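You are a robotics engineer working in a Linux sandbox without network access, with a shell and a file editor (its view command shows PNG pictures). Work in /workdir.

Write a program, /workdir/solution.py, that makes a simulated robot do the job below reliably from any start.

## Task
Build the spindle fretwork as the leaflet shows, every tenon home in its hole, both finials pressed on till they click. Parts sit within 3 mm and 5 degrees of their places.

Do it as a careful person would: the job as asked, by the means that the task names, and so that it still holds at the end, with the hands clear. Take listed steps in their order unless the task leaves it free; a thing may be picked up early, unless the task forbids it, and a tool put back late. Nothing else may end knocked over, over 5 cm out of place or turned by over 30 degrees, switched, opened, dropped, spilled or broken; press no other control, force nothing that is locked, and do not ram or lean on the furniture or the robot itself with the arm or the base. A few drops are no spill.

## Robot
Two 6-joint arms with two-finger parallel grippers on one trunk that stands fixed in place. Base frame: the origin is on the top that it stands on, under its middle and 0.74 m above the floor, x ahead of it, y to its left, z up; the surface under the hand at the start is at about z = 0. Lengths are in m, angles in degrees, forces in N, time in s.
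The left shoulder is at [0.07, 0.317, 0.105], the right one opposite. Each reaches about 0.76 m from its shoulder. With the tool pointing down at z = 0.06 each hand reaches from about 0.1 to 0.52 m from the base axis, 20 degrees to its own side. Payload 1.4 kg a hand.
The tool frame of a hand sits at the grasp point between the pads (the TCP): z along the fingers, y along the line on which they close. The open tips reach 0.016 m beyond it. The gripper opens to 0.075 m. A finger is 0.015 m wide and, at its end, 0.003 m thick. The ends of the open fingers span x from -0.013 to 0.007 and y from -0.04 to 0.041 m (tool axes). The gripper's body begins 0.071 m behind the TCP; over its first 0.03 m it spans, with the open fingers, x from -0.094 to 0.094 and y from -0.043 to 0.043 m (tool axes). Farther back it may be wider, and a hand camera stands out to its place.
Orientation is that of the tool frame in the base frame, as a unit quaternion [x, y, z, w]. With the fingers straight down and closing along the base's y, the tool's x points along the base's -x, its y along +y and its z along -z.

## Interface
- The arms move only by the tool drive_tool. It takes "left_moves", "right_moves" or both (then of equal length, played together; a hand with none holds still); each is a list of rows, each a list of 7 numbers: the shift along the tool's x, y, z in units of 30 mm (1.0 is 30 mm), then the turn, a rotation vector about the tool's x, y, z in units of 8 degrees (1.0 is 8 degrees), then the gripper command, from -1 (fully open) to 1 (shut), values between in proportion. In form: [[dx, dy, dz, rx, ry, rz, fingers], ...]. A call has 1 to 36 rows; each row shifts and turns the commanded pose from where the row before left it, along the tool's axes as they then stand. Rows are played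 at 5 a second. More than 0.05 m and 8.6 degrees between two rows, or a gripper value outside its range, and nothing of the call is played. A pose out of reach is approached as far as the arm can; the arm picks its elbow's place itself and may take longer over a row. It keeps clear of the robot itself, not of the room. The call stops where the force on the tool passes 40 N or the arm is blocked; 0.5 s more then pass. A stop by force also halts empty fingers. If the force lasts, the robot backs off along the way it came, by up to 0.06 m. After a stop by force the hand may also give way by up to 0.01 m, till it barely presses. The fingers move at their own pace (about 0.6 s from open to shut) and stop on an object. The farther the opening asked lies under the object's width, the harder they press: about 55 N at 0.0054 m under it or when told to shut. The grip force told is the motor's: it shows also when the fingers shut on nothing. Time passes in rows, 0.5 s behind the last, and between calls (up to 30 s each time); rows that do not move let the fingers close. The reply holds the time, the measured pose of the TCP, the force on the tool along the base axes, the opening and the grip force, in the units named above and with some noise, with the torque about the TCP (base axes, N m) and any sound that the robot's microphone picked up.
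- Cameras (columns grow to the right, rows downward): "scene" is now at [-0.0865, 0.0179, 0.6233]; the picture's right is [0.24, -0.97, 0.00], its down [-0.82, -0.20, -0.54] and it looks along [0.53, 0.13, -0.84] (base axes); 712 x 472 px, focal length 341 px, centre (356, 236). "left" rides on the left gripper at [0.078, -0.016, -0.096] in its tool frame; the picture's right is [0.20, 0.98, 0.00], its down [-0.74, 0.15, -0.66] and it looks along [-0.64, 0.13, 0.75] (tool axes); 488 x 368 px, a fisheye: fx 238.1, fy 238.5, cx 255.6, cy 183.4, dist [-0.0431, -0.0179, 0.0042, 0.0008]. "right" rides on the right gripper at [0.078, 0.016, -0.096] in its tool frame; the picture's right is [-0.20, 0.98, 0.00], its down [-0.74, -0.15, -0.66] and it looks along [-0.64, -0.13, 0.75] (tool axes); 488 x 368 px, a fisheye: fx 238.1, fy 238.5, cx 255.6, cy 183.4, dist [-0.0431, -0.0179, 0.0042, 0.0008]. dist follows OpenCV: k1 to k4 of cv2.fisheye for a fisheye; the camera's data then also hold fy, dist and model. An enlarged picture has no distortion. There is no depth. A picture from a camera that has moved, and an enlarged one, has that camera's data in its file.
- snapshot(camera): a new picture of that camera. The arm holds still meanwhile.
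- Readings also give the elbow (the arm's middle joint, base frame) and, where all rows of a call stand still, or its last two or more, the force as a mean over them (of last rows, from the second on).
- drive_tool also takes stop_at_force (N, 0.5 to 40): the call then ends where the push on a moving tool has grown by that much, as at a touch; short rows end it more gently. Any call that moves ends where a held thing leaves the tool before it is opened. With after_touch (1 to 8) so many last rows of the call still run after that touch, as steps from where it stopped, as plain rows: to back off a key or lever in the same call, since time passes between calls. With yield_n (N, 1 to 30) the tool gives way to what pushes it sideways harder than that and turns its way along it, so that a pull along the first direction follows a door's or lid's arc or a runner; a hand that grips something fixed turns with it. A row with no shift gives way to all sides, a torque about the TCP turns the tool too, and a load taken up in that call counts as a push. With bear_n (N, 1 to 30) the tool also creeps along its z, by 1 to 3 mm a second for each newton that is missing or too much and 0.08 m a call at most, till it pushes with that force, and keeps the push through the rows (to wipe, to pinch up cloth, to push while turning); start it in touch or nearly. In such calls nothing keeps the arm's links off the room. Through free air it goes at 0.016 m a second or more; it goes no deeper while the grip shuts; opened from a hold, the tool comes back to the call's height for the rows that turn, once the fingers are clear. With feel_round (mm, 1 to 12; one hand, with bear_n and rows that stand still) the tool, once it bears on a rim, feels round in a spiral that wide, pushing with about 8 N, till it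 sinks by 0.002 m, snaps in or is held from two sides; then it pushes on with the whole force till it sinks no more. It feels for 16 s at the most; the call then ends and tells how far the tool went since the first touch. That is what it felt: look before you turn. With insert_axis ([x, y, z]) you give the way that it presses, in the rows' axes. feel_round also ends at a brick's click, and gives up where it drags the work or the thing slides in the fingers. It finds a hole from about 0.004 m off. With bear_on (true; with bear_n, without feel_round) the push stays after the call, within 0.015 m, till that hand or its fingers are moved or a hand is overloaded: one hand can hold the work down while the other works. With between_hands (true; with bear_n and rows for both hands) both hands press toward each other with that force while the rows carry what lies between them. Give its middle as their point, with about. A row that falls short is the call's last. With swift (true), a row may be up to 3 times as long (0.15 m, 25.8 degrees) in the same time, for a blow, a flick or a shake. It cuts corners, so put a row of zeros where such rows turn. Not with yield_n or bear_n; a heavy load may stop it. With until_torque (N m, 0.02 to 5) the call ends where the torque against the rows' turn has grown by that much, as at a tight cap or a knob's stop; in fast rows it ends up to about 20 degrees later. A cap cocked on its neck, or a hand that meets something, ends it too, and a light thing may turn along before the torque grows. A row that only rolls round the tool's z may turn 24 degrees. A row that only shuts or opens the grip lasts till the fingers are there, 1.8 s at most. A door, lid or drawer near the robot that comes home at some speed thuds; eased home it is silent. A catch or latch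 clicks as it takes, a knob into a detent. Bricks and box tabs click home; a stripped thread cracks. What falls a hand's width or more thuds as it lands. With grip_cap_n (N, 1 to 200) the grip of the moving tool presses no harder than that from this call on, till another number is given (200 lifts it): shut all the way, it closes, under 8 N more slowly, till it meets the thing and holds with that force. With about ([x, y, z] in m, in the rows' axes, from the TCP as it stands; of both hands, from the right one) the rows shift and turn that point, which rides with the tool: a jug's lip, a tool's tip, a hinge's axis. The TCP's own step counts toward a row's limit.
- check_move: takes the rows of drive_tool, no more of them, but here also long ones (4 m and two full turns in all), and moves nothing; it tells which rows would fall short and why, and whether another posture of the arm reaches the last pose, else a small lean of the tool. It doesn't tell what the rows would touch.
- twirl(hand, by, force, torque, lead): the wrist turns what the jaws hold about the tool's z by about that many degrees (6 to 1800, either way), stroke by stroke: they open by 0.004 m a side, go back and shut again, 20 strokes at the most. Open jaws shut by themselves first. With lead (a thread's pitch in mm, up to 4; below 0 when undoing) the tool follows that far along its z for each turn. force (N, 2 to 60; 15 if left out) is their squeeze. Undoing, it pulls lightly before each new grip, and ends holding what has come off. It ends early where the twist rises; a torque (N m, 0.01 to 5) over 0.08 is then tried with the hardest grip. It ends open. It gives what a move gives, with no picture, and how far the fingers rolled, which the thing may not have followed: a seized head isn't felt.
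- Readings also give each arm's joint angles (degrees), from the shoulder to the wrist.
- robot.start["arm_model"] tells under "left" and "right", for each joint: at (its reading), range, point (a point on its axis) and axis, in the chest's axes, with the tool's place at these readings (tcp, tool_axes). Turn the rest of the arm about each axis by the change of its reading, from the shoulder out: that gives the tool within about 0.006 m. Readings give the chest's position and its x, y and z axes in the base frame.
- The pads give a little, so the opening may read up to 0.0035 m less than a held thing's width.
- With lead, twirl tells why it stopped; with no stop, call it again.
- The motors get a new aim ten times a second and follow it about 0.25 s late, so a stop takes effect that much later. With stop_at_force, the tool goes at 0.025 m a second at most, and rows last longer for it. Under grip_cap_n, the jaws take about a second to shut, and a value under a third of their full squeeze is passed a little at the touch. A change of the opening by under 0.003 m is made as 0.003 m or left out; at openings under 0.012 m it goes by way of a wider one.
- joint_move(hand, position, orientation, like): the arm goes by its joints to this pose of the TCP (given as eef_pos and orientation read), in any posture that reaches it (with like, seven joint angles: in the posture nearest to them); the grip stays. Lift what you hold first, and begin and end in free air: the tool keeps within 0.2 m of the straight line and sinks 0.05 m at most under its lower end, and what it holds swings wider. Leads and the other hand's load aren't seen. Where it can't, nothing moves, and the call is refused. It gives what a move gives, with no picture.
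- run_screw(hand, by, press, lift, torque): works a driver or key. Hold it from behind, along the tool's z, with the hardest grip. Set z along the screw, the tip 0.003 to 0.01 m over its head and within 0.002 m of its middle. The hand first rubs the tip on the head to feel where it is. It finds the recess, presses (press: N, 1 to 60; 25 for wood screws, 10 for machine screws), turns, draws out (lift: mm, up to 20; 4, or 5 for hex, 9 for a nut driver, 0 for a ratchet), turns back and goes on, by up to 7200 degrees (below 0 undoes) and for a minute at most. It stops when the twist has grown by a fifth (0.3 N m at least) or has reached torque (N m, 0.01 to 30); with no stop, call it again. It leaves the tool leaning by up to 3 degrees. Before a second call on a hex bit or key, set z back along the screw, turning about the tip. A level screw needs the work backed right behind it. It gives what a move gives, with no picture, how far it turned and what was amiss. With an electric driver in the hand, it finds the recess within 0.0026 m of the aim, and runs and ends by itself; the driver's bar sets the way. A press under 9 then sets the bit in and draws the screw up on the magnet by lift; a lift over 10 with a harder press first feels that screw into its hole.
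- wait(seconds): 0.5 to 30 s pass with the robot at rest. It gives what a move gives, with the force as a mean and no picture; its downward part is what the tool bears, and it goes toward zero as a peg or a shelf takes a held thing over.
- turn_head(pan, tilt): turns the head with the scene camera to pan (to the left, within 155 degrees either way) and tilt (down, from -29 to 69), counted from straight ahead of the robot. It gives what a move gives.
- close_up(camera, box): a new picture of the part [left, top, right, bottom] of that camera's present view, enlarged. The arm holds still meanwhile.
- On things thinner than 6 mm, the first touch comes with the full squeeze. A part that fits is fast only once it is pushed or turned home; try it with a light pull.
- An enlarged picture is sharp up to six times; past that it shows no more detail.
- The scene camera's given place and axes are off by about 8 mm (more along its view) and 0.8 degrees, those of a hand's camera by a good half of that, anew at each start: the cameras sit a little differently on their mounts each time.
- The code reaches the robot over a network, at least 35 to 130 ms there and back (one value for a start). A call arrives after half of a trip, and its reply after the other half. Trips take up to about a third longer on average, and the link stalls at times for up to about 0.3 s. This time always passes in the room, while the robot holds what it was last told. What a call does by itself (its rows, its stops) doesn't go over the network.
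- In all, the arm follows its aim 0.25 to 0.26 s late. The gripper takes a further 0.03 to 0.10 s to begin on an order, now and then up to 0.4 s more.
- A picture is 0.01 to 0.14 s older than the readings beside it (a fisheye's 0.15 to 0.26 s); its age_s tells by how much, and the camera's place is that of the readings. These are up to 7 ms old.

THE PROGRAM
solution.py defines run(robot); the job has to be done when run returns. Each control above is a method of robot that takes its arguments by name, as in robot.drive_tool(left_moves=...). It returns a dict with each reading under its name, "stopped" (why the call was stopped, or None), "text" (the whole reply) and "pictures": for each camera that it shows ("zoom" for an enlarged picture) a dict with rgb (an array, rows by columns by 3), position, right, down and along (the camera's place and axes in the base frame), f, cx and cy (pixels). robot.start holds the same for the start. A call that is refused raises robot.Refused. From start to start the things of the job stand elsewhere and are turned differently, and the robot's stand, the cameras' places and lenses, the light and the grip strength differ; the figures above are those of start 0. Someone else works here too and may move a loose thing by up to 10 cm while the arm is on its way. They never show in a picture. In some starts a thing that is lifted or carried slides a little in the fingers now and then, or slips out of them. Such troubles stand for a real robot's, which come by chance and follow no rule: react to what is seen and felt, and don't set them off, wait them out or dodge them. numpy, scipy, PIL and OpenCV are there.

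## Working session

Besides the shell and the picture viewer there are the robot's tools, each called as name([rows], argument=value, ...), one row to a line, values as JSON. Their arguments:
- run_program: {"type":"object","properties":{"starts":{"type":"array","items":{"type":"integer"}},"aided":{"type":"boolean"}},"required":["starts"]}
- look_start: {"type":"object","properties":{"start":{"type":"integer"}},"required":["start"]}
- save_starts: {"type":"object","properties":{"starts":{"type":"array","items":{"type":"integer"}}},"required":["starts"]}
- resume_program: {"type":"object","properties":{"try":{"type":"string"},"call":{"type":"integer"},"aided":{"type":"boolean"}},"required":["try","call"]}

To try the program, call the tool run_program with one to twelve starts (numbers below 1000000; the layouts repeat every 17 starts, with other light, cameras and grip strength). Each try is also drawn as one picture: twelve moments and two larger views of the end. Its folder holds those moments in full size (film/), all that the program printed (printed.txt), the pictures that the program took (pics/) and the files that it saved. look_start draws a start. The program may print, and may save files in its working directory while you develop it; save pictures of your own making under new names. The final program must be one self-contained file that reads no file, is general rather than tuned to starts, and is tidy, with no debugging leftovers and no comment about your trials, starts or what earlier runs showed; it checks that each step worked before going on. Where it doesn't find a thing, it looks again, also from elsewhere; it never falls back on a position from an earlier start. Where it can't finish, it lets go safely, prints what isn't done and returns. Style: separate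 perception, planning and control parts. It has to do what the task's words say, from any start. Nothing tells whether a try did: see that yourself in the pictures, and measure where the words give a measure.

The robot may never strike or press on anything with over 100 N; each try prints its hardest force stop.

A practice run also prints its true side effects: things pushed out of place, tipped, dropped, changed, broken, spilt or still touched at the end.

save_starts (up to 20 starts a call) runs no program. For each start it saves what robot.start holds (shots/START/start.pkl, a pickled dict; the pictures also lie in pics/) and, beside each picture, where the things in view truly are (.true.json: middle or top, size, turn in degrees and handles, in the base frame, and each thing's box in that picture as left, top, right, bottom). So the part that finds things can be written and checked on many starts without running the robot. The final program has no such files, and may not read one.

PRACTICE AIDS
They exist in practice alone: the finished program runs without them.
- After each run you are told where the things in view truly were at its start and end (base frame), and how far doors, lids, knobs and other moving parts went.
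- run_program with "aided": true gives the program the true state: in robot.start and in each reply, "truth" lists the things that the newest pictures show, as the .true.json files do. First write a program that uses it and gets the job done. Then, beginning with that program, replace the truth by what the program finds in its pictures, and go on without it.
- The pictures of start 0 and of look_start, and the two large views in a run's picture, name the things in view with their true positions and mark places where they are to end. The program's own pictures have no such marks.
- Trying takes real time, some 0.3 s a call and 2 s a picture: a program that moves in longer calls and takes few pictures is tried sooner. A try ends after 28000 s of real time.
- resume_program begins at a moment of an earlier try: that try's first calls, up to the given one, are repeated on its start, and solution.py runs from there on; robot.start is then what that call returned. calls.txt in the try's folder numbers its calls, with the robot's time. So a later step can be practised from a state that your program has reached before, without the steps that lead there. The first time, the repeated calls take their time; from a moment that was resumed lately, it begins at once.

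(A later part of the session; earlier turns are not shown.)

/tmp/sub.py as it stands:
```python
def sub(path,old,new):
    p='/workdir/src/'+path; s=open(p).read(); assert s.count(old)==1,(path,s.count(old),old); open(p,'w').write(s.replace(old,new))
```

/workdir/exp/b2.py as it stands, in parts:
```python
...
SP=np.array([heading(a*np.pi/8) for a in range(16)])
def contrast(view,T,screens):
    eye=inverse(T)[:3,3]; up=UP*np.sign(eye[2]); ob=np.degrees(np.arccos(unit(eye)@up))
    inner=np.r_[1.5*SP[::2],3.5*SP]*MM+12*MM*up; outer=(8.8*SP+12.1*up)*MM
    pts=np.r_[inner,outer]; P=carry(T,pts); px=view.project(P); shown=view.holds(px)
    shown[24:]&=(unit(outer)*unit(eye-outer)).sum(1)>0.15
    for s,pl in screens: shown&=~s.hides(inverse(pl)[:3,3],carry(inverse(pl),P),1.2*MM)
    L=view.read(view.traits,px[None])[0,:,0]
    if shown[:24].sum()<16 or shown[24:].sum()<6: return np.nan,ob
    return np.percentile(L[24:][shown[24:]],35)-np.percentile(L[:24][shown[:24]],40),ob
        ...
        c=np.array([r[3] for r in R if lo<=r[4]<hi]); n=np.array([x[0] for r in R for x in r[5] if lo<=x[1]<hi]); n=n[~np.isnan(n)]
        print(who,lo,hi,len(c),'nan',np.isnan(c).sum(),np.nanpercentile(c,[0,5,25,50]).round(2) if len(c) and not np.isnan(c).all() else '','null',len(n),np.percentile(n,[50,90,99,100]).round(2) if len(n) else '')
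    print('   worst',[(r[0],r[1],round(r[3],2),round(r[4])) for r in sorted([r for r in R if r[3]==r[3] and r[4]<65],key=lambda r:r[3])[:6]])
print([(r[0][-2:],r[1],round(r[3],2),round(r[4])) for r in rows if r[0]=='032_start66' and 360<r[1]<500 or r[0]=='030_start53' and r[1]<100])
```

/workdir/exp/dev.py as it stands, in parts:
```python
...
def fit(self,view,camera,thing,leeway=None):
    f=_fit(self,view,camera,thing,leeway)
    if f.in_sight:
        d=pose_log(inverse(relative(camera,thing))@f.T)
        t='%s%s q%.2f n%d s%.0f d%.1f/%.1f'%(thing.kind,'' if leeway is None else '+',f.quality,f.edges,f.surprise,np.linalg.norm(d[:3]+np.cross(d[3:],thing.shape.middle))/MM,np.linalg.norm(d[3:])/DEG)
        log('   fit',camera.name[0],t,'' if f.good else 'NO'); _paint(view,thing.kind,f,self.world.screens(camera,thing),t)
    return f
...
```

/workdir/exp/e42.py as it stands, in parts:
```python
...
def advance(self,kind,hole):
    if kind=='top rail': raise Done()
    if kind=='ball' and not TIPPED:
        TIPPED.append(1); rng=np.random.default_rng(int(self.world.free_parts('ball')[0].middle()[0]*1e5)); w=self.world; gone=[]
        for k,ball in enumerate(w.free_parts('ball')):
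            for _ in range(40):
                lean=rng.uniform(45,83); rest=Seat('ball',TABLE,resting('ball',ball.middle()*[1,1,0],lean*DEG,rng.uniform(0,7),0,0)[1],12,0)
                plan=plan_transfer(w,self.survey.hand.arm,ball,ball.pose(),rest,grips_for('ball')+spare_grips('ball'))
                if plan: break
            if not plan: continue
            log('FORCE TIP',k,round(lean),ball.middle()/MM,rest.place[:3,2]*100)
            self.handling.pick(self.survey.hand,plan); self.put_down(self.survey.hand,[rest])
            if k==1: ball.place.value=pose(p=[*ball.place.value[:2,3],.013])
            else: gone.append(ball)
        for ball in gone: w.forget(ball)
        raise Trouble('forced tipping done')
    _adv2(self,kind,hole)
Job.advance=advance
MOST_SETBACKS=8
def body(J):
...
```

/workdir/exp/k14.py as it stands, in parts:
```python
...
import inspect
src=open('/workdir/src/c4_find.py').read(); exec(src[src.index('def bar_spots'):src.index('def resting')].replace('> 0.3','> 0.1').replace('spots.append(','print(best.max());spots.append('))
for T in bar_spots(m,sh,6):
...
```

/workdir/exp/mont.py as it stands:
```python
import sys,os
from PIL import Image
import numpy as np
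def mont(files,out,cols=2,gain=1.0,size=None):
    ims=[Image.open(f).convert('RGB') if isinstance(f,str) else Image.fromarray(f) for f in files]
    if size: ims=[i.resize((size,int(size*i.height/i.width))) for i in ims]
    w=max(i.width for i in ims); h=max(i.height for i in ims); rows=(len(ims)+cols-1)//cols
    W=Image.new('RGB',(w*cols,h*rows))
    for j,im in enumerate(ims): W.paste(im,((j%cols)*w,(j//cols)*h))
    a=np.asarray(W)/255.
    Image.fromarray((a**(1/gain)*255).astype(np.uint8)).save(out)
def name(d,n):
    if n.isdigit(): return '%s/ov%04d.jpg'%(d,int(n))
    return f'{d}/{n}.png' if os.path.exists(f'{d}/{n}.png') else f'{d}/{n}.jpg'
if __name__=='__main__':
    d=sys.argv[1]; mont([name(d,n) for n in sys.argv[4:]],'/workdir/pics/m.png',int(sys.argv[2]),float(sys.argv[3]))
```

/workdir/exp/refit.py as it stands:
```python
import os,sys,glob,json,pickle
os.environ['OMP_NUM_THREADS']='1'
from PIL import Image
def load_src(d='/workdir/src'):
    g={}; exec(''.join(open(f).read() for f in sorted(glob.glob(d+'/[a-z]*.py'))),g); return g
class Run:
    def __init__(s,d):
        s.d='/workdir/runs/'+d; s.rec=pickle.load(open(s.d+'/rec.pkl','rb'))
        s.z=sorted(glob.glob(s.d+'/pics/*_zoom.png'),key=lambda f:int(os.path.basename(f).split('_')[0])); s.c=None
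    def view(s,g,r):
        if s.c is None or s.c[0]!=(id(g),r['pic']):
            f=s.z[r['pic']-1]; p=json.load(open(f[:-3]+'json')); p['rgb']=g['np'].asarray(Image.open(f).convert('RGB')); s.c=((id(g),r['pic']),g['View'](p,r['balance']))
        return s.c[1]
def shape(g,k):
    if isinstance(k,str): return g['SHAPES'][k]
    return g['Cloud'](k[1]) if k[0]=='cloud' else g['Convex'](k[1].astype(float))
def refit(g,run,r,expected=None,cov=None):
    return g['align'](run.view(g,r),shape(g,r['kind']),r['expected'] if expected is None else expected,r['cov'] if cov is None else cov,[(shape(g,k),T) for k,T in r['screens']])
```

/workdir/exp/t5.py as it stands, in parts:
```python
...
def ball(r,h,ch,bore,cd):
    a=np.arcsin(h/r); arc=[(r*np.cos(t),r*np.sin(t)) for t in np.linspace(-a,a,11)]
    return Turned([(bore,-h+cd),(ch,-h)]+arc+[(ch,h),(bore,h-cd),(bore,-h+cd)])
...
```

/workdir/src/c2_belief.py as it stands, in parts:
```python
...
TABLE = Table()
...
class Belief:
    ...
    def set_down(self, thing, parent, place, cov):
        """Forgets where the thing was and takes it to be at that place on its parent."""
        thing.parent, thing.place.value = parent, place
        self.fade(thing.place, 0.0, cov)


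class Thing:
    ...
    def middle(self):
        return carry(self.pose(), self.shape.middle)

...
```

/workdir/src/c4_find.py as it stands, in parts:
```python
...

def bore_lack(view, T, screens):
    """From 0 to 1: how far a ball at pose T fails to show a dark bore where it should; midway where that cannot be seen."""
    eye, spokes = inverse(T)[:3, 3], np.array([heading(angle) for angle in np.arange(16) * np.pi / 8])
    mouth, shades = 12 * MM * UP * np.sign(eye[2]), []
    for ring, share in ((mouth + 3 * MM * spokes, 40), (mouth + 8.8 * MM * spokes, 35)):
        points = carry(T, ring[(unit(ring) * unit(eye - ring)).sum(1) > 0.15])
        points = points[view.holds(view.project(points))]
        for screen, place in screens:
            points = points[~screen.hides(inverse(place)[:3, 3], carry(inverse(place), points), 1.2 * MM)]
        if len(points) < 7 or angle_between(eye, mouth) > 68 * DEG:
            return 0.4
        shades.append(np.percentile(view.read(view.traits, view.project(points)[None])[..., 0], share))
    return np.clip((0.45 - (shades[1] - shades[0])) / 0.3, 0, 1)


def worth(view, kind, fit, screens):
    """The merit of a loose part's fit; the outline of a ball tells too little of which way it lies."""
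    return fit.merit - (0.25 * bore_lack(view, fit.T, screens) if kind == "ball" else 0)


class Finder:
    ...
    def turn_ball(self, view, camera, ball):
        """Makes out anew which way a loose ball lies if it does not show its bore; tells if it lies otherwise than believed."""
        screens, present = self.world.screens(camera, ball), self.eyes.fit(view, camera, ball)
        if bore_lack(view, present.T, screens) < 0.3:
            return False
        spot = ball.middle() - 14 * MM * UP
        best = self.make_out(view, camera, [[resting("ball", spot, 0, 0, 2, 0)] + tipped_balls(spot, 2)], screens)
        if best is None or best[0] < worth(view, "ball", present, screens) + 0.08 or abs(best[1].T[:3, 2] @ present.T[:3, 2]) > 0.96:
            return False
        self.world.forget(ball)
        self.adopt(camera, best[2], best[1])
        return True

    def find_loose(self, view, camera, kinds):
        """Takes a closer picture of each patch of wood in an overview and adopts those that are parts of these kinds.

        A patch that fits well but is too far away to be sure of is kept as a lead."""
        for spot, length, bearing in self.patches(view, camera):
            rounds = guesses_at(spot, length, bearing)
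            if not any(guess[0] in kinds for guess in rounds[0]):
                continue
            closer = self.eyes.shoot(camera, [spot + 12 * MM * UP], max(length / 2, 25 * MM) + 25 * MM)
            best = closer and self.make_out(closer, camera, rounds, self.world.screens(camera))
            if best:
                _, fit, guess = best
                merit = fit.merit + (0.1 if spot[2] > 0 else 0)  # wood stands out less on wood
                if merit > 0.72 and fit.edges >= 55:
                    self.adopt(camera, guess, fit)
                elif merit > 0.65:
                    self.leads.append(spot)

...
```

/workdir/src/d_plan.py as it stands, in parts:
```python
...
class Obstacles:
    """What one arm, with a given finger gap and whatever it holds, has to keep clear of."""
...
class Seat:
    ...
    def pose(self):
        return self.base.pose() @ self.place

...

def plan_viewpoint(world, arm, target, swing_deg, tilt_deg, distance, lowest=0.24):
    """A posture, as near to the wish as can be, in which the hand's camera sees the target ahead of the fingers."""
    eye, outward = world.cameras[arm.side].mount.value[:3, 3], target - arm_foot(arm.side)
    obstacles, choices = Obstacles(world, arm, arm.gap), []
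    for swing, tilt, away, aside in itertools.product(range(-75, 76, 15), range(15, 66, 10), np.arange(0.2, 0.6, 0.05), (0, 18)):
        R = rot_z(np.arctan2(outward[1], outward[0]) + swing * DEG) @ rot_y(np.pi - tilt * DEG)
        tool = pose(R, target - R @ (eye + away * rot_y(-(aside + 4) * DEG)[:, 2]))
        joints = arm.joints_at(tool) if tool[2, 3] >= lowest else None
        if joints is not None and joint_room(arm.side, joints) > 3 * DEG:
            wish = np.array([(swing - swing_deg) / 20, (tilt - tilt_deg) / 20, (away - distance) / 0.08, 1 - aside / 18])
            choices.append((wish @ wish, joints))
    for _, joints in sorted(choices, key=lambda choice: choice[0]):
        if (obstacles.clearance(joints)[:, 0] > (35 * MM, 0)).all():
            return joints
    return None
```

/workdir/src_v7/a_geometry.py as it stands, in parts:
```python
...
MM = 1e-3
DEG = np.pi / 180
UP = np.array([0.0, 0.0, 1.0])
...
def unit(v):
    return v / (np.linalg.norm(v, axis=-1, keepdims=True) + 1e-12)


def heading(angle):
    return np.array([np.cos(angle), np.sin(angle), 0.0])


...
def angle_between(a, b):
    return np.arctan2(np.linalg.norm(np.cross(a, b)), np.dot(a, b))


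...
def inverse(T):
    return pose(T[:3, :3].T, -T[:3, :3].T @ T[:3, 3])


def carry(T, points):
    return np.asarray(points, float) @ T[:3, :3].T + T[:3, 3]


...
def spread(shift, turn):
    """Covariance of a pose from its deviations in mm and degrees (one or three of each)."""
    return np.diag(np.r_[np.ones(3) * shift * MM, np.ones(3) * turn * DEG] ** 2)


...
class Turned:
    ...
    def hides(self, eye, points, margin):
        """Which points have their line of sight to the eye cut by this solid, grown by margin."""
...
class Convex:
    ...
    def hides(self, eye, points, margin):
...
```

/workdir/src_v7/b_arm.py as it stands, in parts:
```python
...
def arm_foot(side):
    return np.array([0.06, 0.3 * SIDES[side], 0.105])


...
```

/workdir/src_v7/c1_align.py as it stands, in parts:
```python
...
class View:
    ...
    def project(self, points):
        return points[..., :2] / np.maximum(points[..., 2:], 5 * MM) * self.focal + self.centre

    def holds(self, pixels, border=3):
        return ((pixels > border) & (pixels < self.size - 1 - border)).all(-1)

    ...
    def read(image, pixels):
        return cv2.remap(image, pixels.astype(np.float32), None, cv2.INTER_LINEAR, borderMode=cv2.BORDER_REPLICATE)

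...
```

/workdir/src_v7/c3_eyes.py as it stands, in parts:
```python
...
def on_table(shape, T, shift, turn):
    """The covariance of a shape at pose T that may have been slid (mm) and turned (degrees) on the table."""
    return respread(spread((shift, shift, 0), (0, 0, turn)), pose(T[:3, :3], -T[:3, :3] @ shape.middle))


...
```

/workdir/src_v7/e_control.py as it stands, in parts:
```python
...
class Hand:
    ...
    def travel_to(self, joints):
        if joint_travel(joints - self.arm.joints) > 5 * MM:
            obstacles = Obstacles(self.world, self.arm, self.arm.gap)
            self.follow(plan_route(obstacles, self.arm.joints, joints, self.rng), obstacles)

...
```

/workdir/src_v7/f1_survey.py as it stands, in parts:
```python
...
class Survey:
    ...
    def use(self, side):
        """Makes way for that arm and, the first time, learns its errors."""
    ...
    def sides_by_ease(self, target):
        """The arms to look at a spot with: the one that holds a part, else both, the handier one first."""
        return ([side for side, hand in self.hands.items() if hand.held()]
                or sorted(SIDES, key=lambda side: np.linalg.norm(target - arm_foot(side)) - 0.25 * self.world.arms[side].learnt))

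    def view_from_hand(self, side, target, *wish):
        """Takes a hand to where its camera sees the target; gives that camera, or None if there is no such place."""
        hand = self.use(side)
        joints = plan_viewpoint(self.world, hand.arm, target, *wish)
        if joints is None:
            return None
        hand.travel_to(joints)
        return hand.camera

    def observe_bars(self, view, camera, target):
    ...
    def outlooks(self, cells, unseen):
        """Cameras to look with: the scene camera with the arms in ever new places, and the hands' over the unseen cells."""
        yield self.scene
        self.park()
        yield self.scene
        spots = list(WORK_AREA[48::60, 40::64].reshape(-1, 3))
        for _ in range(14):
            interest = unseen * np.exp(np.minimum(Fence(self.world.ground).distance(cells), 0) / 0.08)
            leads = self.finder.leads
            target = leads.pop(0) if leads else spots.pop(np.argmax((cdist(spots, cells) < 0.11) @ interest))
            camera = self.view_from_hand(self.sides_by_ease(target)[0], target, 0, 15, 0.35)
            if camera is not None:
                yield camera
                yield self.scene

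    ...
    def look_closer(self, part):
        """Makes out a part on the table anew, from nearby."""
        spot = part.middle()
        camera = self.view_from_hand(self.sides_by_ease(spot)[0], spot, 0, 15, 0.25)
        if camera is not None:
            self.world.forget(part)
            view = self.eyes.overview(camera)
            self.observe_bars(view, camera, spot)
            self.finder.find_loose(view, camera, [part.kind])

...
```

View /workdir/pics/m.png

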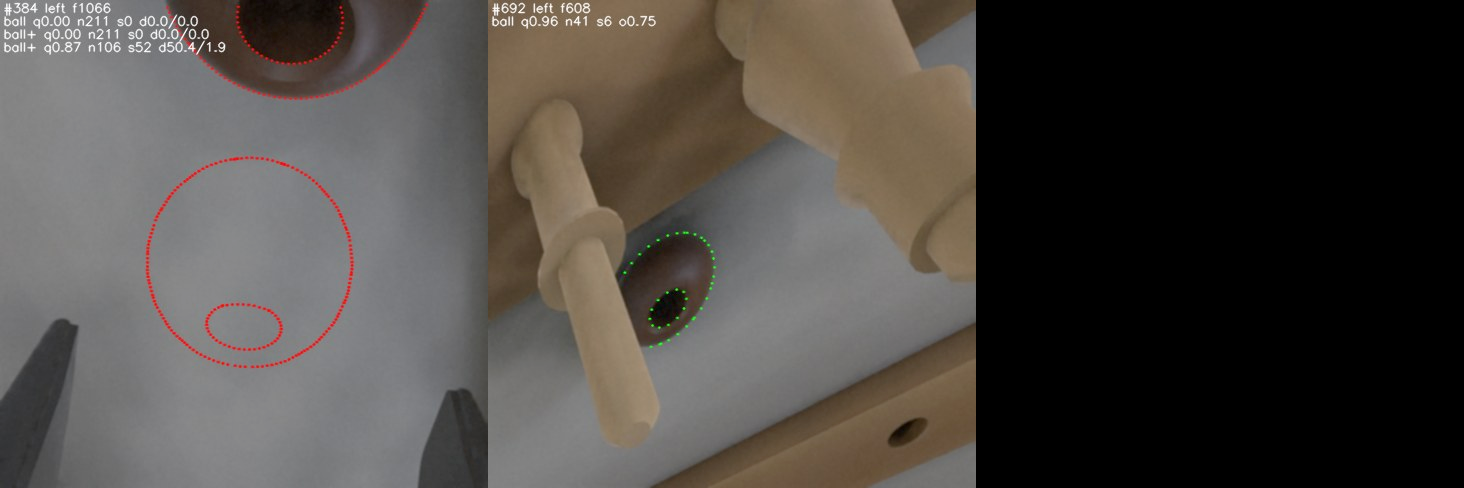

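```bash
cd /workdir && awk '{n=substr($1,2)+0} n>=384&&n<=501' runs/033_start66/log.txt | grep -E "try . (ball|finial)|search|RESULT" | awk '{k=$1; if(k!=p) print; p=k}' | cut -c1-110 | head -40; sed -n '385,500p' runs/033_start66/calls.txt | grep -c close_up; grep -E "look_closer" runs/033_start66/log.txt | head -5
```

```text
#394 search {}
#395    try s ball q0.20 n36 s2 o0.77 [275.5  98.8  65.1]  NO
#402    try l finial q0.39 n101 s5 o1.00 [585.7 129.1  12.2] ball:0.31 fini:0.37 NO
#403    try l finial q0.31 n94 s4 o1.00 [572.  157.1  12.3] ball:0.22 fini:0.29 NO
#404    try l finial q0.31 n85 s2 o0.58 [562.2 175.6  12. ] ball:0.26 fini:0.30 NO
#405    try l finial q0.35 n72 s17 o1.00 [604.5 -65.4  12. ] ball:0.20 fini:0.29 NO
#406    try l finial q0.33 n78 s14 o1.00 [606.3 -15.   12.2] ball:0.18 fini:0.28 NO
#408    try s finial q0.23 n108 s4 o1.00 [ 414.1 -272.4   12. ] ball:0.21 fini:0.22 NO
#417    try l finial q0.41 n37 s2 o0.93 [555.8 112.1  12. ] ball:0.34 fini:0.40 NO
#418    try l finial q0.43 n47 s6 o0.85 [577.6 166.3  12.1] ball:0.26 fini:0.41 NO
#421    try l ball q0.96 n41 s6 o0.75 [341.5 226.5  12.5] ball:0.93 fini:0.46 
#422    try l finial q0.32 n96 s7 o1.00 [ 349.3 -329.6   11.9] ball:0.20 fini:0.29 NO
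#423    try l finial q0.30 n110 s3 o1.00 [ 352.1 -266.5   11.7] ball:0.22 fini:0.29 NO
#431    try r finial q0.30 n64 s2 o1.00 [ 395.1 -306.2   12. ] ball:0.21 fini:0.29 NO
#432    try r finial q0.68 n22 s8 o0.52 [422.6 579.   11.7] ball:0.18 fini:0.64 NO
#433    try r finial q0.57 n38 s3 o0.78 [436.4 620.2  12. ] ball:0.21 fini:0.56 
#451 search {'ball': 2}
#453    try s finial q0.22 n106 s3 o1.00 [ 414.3 -289.2   11.9] ball:0.15 fini:0.21 NO
#457    try s finial q0.25 n104 s9 o1.00 [ 414.2 -308.4   12.3] ball:0.17 fini:0.21 NO
#460    try l finial q0.34 n101 s5 o1.00 [585.9 129.   12.2] ball:0.30 fini:0.32 NO
#461    try l finial q0.31 n70 s3 o0.78 [565.  175.9  12. ] ball:0.19 fini:0.30 NO
#463    try s finial q0.26 n104 s9 o1.00 [ 414.1 -308.4   12.3] ball:0.14 fini:0.23 NO
#464    try s finial q0.24 n155 s3 o1.00 [ 413.8 -233.2   12. ] ball:0.21 fini:0.23 NO
#467    try l finial q0.43 n40 s8 o1.00 [566.4 140.7  12. ] ball:0.26 fini:0.40 NO
#468    try l finial q0.39 n48 s6 o0.84 [577.5 165.6  12.2] ball:0.18 fini:0.37 NO
#471    try l ball q0.99 n38 s7 o0.72 [341.5 226.4  12.5] ball:0.96 fini:0.52 
#472    try l finial q0.31 n91 s1 o1.00 [ 348.6 -327.2   12. ] ball:0.21 fini:0.31 NO
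#473    try l ball q0.28 n66 s2 o1.00 [ 355.3 -294.4   12.8] ball:0.27 fini:0.26 NO
#474    try l finial q0.27 n75 s4 o1.00 [ 347.2 -289.2   12.1] ball:0.19 fini:0.26 NO
#476    try s finial q0.25 n135 s6 o1.00 [ 422.9 -236.2   11.9] ball:0.17 fini:0.23 NO
#482    try r finial q0.62 n24 s5 o0.57 [426.3 592.3  12.1] ball:0.25 fini:0.60 NO
#483    try r finial q0.57 n39 s6 o0.72 [433.  612.3  11.8] ball:0.24 fini:0.55 
#492    try s finial q0.25 n135 s6 o1.00 [ 422.9 -236.2   11.9] ball:0.17 fini:0.23 NO
#501 RESULT bott 8, post 8, low  7, spin 7, high 8, spin 8, low  8, post 7, ball 10, MISSING drilled ball [0.3
72
#379 look_closer ball [131.2 114.7   6.4]
#379 look_closer ball [355.4 276.1  13.5]
#382 look_closer ball [127.7 165.6  15.5]
#451 look_closer ball [131.2 114.8   6.1]
#451 look_closer ball [127.7 165.7  15.4]
```

```bash
cd /workdir/exp && cat > b5.py <<'EOF'
from refit import *
import cv2
g=load_src(); np=g['np']; MM=g['MM']; DEG=g['DEG']; carry=g['carry']; inverse=g['inverse']; unit=g['unit']; UP=g['UP']; heading=g['heading']
k=np.arange(1500)+0.5; z=1-k/750
C=np.c_[np.sqrt(1-z*z)*np.cos(2.39996*k),np.sqrt(1-z*z)*np.sin(2.39996*k),z]
SP=np.array([heading(a*np.pi/8) for a in range(16)])
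def cue(view,T):
    eye=inverse(T)[:3,3]; mouth=12*MM*UP; out=[]
    for r in (4.2,8.5):
        ring=mouth+r*MM*SP
        out.append(view.read(view.traits,view.project(carry(T,ring))[None])[0])
    ring=mouth+8.5*MM*SP; ok=(unit(ring)*unit(eye-ring)).sum(1)>.15
    d=(out[1]-out[0])[ok]
    return np.percentile(d[:,0],30),np.percentile(d[:,1],30),np.percentile(np.maximum(d[:,0],3*d[:,1]),30)
tiles=[]
for d,calls in (('033_start48',(417,467,469,639,671)),('033_start54',(520,522,552,577,602)),('033_start66',(338,366,503,616,618))):
    run=Run(d)
    for n in calls:
        R=[r for r in run.rec['fits'] if r['call']==n and r['kind']=='ball']
        if not R: continue
        r=max(R,key=lambda r:r['q']); v=run.view(g,r); T=r['T']; eye=unit(inverse(T)[:3,3])
        W=C[C@eye>np.cos(68*DEG)]; Ts=[T@g['pose'](g['rot_onto'](UP,w)) for w in W]; F=np.array([cue(v,t) for t in Ts])
        img=((np.clip(v.rgb,0,255)/255.)**.7*255).astype(np.uint8).copy()
        for j,col in ((0,(255,0,0)),(2,(0,255,0))):
            b=F[:,j].argmax()
            for q in v.project(carry(Ts[b],(12*UP+(4+j/2)*SP)*MM)): cv2.circle(img,tuple(q.astype(int)),2,col,-1)
        b=F[:,2].argmax(); far=W@W[b]<np.cos(25*DEG)
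        print(d[-2:],n,'obl %.0f'%np.degrees(np.arccos(W[b]@eye)),F[b].round(2),'rival',F[far].max(0).round(2))
        c=v.project(T[:3,3]).astype(int); tiles.append(cv2.resize(img[max(c[1]-140,0):c[1]+140,max(c[0]-140,0):c[0]+140],(280,280)))
from mont import mont; mont(tiles,'/workdir/pics/m.png',5)
EOF
OMP_NUM_THREADS=1 python b5.py
```

```text
48 417 obl 52 [ 0.37 -0.17  0.58] rival [0.12 0.1  0.31]
48 467 obl 20 [ 0.41 -0.07  0.53] rival [0.23 0.06 0.28]
48 469 obl 15 [-0.57  0.14  0.43] rival [0.23 0.01 0.24]
48 639 obl 13 [0.05 0.16 0.53] rival [0.13 0.07 0.21]
48 671 obl 15 [ 0.14 -0.04  0.46] rival [0.26 0.12 0.35]
54 520 obl 12 [-0.38  0.21  0.63] rival [0.1  0.11 0.34]
54 522 obl 5 [-0.64  0.23  0.7 ] rival [0.21 0.01 0.27]
54 552 obl 63 [ 1.12 -0.09  1.12] rival [0.07 0.06 0.19]
54 577 obl 13 [0.08 0.14 0.5 ] rival [0.07 0.07 0.22]
54 602 obl 9 [-0.6   0.25  0.74] rival [0.28 0.01 0.28]
66 338 obl 10 [-0.03  0.17  0.86] rival [0.19 0.1  0.42]
66 366 obl 5 [-0.93  0.22  0.66] rival [0.26 0.13 0.38]
66 503 obl 28 [ 0.24 -0.13  0.24] rival [0.18 0.02 0.18]
66 616 obl 23 [-0.21  0.1   0.3 ] rival [0.14 0.03 0.15]
66 618 obl 17 [-0.33  0.14  0.41] rival [0.22 0.04 0.25]
```

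View /workdir/pics/m.png

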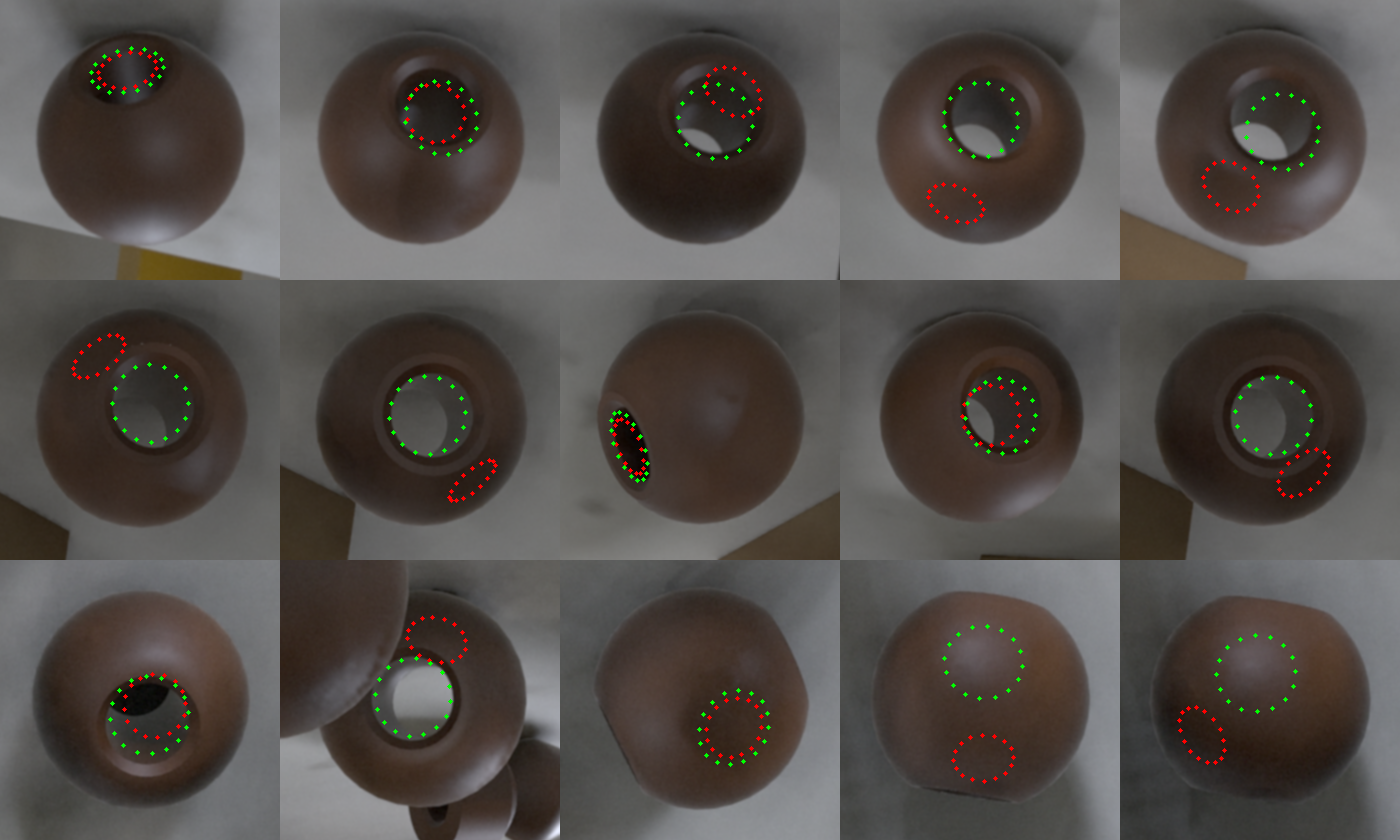

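```bash
cd /tmp && cat > ed4.py <<'EOF'
from sub import sub
import re
s=open('/workdir/src/c4_find.py').read()
a=s.index('def bore_lack'); b=s.index('def worth(')
s=s[:a]+'''def bore_lack(view, T, screens):
    """From 0 to 1: how far a ball at pose T fails to show its bore, darker or greyer than its wood; 0.4 if that is out of sight."""
    eye, spokes = inverse(T)[:3, 3], np.array([heading(angle) for angle in np.arange(16) * np.pi / 8])
    mouth = 12 * MM * UP * np.sign(eye[2])
    inner, outer = mouth + 3.6 * MM * spokes, mouth + 8.5 * MM * spokes
    rings = carry(T, [inner, outer])
    shown = view.holds(view.project(rings)).all(0) & ((unit(outer) * unit(eye - outer)).sum(1) > 0.15)
    for (screen, place), ring in itertools.product(screens, rings):
        shown &= ~screen.hides(inverse(place)[:3, 3], carry(inverse(place), ring), 1.2 * MM)
    if shown.sum() < 7 or angle_between(eye, mouth) > 68 * DEG:
        return 0.4
    inside, around = view.read(view.traits, view.project(rings))[:, shown]
    return np.clip((0.48 - np.percentile(((around - inside) * [1, 3]).max(1), 35)) / 0.28, 0, 1)


'''+s[b:]
open('/workdir/src/c4_find.py','w').write(s)
sub('c4_find.py','''        spot = ball.middle() - 14 * MM * UP
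''','''        spot = ball.middle() - (14 * MM if ball.middle()[2] > 26 * MM else ball.middle()[2]) * UP
''')
sub('c4_find.py','''                if merit > 0.72 and fit.edges >= 55:''','''                if merit > 0.72 + 0.009 * max(55 - fit.edges, 0):''')
sub('c4_find.py','''        A patch that fits well but is too far away to be sure of is kept as a lead."""''','''        The farther a patch, the better it has to fit; one that is in doubt is kept as a lead."""''')
sub('d_plan.py','''def plan_viewpoint(world, arm, target, swing_deg, tilt_deg, distance, lowest=0.24):
    """A posture, as near to the wish as can be, in which the hand's camera sees the target ahead of the fingers."""
    eye, outward = world.cameras[arm.side].mount.value[:3, 3], target - arm_foot(arm.side)
    obstacles, choices = Obstacles(world, arm, arm.gap), []
''','''def hidden_share(things, eye, spot):
    """How much of the surroundings of a spot these things hide from the eye."""
    points = spot + 12 * MM * np.array([UP] + [UP + heading(angle * DEG) for angle in range(0, 360, 45)])
    backs = [(thing.shape, inverse(thing.pose())) for thing in things]
    return np.any([shape.hides(carry(back, eye), carry(back, points), 3 * MM) for shape, back in backs] + [np.zeros(9)], 0).mean()


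def plan_viewpoint(world, arm, target, swing_deg, tilt_deg, distance, past=(), lowest=0.24):
    """A posture, as near to the wish as can be, in which the hand's camera sees the target ahead of the fingers, past some things."""
    eye, outward = world.cameras[arm.side].mount.value[:3, 3], target - arm_foot(arm.side)
    obstacles, choices = Obstacles(world, arm, arm.gap), []
''')
sub('d_plan.py','''            choices.append((wish @ wish, joints))''','''            choices.append((wish @ wish + 25 * hidden_share(past, carry(tool, eye), target), joints))''')
sub('f1_survey.py','''        hand = self.use(side)
        joints = plan_viewpoint(self.world, hand.arm, target, *wish)
        if joints is None:
            return None
        hand.travel_to(joints)
        return hand.camera
''','''        joints, known = plan_viewpoint(self.world, self.world.arms[side], target, *wish), self.world.arms[side].learnt
        if joints is None:
            return None
        hand = self.use(side)
        if not known:
            return self.view_from_hand(side, target, *wish)
        hand.travel_to(joints)
        return hand.camera

    def view_from_above(self, spot, distance, past=()):
        """The camera of whichever hand can look down on a spot of the table, or None."""
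        cameras = (self.view_from_hand(side, spot, 0, 15, distance, past) for side in self.sides_by_ease(spot))
        return next(filter(None, cameras), None)
''')
sub('f1_survey.py','''            leads = self.finder.leads
            target = leads.pop(0) if leads else spots.pop(np.argmax((cdist(spots, cells) < 0.11) @ interest))
            camera = self.view_from_hand(self.sides_by_ease(target)[0], target, 0, 15, 0.35)
''','''            if self.finder.leads:
                camera = self.view_from_above(self.finder.leads.pop(0), 0.3, self.world.things)
            else:
                camera = self.view_from_above(spots.pop(np.argmax((cdist(spots, cells) < 0.11) @ interest)), 0.35)
''')
sub('f1_survey.py','''        spot = part.middle()
        camera = self.view_from_hand(self.sides_by_ease(spot)[0], spot, 0, 15, 0.25)
''','''        spot = part.middle() - 12 * MM * UP
        camera = self.view_from_above(spot, 0.25, [thing for thing in self.world.things if thing is not part])
''')
EOF
python ed4.py && cd /workdir/exp && python - <<'EOF'
s=open('b2.py').read()
a=s.index('def contrast'); b=s.index('rows=[]')
s=s[:a]+'''def contrast(view,T,screens):
    eye=inverse(T)[:3,3]; return float(g['bore_lack'](view,T,screens)),np.degrees(np.arccos(abs(unit(eye)[2])))
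'''+s[b:]
s=s.replace('[0,5,25,50]','[50,90,98,100]').replace('[50,90,99,100]).round(2) if len(n)','[0,1,5,25]).round(2) if len(n)').replace('key=lambda r:r[3])[:6]','key=lambda r:-r[3])[:5]')
open('b6.py','w').write(s)
EOF
OMP_NUM_THREADS=1 python b6.py $(cd ../runs; for d in 026_* 028_* 030_* 032_*; do [ -f $d/rec.pkl ] && echo $d; done) 2>&1 | sed 's/np.float[0-9]*(\([^)]*\))/\1/g' | grep -v " 0 nan 0" | cut -c1-300
```

```text
find_loose 0 25 54 nan 0 [0.   0.   0.06 0.09] null 42 [0.82 0.89 1.   1.  ]
find_loose 25 45 76 nan 0 [0. 0. 0. 0.] null 197 [0.09 0.68 0.99 1.  ]
find_loose 45 55 17 nan 0 [0.   0.   0.27 0.4 ] null 166 [0.4  0.4  0.72 1.  ]
find_loose 70 90 8 nan 0 [0.4 0.4 0.4 0.4] null 544 [0.4 0.4 0.4 0.4]
   worst [('028_start36', 15, 0.4, 46), ('028_start38', 11, 0.09, 15), ('032_start73', 11, 0.06, 18), ('032_start67', 11, 0.03, 19), ('026_start17', 11, 0.0, 22)]
check_on 0 25 16 nan 0 [0. 0. 0. 0.] null 7 [0.84 0.85 0.89 1.  ]
check_on 25 45 18 nan 0 [0. 0. 0. 0.] null 33 [1. 1. 1. 1.]
check_on 45 55 4 nan 0 [0. 0. 0. 0.] null 35 [0.77 0.8  0.95 1.  ]
   worst [('026_start19', 247, 0.0, 25), ('026_start19', 248, 0.0, 27), ('026_start19', 250, 0.0, 48), ('026_start19', 300, 0.0, 25), ('026_start19', 301, 0.0, 27)]
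sight_loose 0 25 10 nan 0 [0. 0. 0. 0.] null 228 [0.   0.07 0.36 1.  ]
sight_loose 25 45 6 nan 0 [0. 0. 0. 0.] null 426 [0.   0.39 0.99 1.  ]
sight_loose 45 55 184 nan 0 [0.  0.  0.  0.4] null 285 [0.26 0.63 1.   1.  ]
sight_loose 55 62 71 nan 0 [0.   0.27 0.57 0.65] null 247 [0.3  0.76 1.   1.  ]
sight_loose 62 70 12 nan 0 [0.   0.38 0.47 0.48] null 277 [0.32 0.4  0.4  0.72]
   worst [('032_start70', 296, 0.65, 58), ('028_start43', 340, 0.57, 60), ('026_start23', 268, 0.56, 59), ('028_start34', 488, 0.48, 59), ('032_start77', 364, 0.47, 56)]
[('53', 12, 0.0, 23), ('53', 13, 0.0, 26), ('53', 15, 0.0, 48), ('53', 37, 0.0, 48), ('53', 37, 0.4, 73), ('66', 368, 1.0, 44), ('66', 377, 0.0, 39), ('66', 379, 0.0, 46), ('66', 456, 1.0, 40), ('66', 458, 1.0, 46)]
```

```bash
cd /tmp && cat > ed5.py <<'EOF'
from sub import sub
sub('c4_find.py','if bore_lack(view, present.T, screens) < 0.3:','if bore_lack(view, present.T, screens) < 0.7:')
EOF
python ed5.py && cd /workdir && python - <<'EOF'
s=open('exp/e42.py').read()
s=s.replace("if k==1: ball.place.value=pose(p=[*ball.place.value[:2,3],.013])","if k==1: U=pose(p=[*ball.place.value[:2,3],.013]); w.belief.set_down(ball,TABLE,U,on_table(ball.shape,U,2,0)+spread(.3,.5))")
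s=s.replace("MOST_SETBACKS=8","MOST_SETBACKS=9")
open('exp/e42.py','w').write(s)
EOF
sh exp/mk.sh watch e42 && cd exp && OMP_NUM_THREADS=1 timeout 500 python t6.py 3 15 2>&1 | tail -6 | cut -c1-200
```

```text
3 [finial later -inf now -1.0 RELAY L-90(-1)[270. -90.]>] (20s) ba2:L20(-2)+L28(-4) ba4:L20(-2)+L11(-0) ba6:L20(-2)+L37(-3) to4:L32@119(-7)+L20@96(-4) fi1:L80(-6)+L15(-3) fi7:R90(-6)+L15(-3) cpu 29
15 (1s) ba2:L20(-2)+L37(-3) ba4:L20(-2)+L11(-0) ba6:L12(-3)+L37(-3) to4:L20@71(-6)+L20@21(-3) fi1:RELAY L-70(-2)[400. 220.]>L80(-6)+L15(-3) fi7:RELAY R125(-2)[386.  76.]>L80(-3)+L17(-3) cpu 25
```

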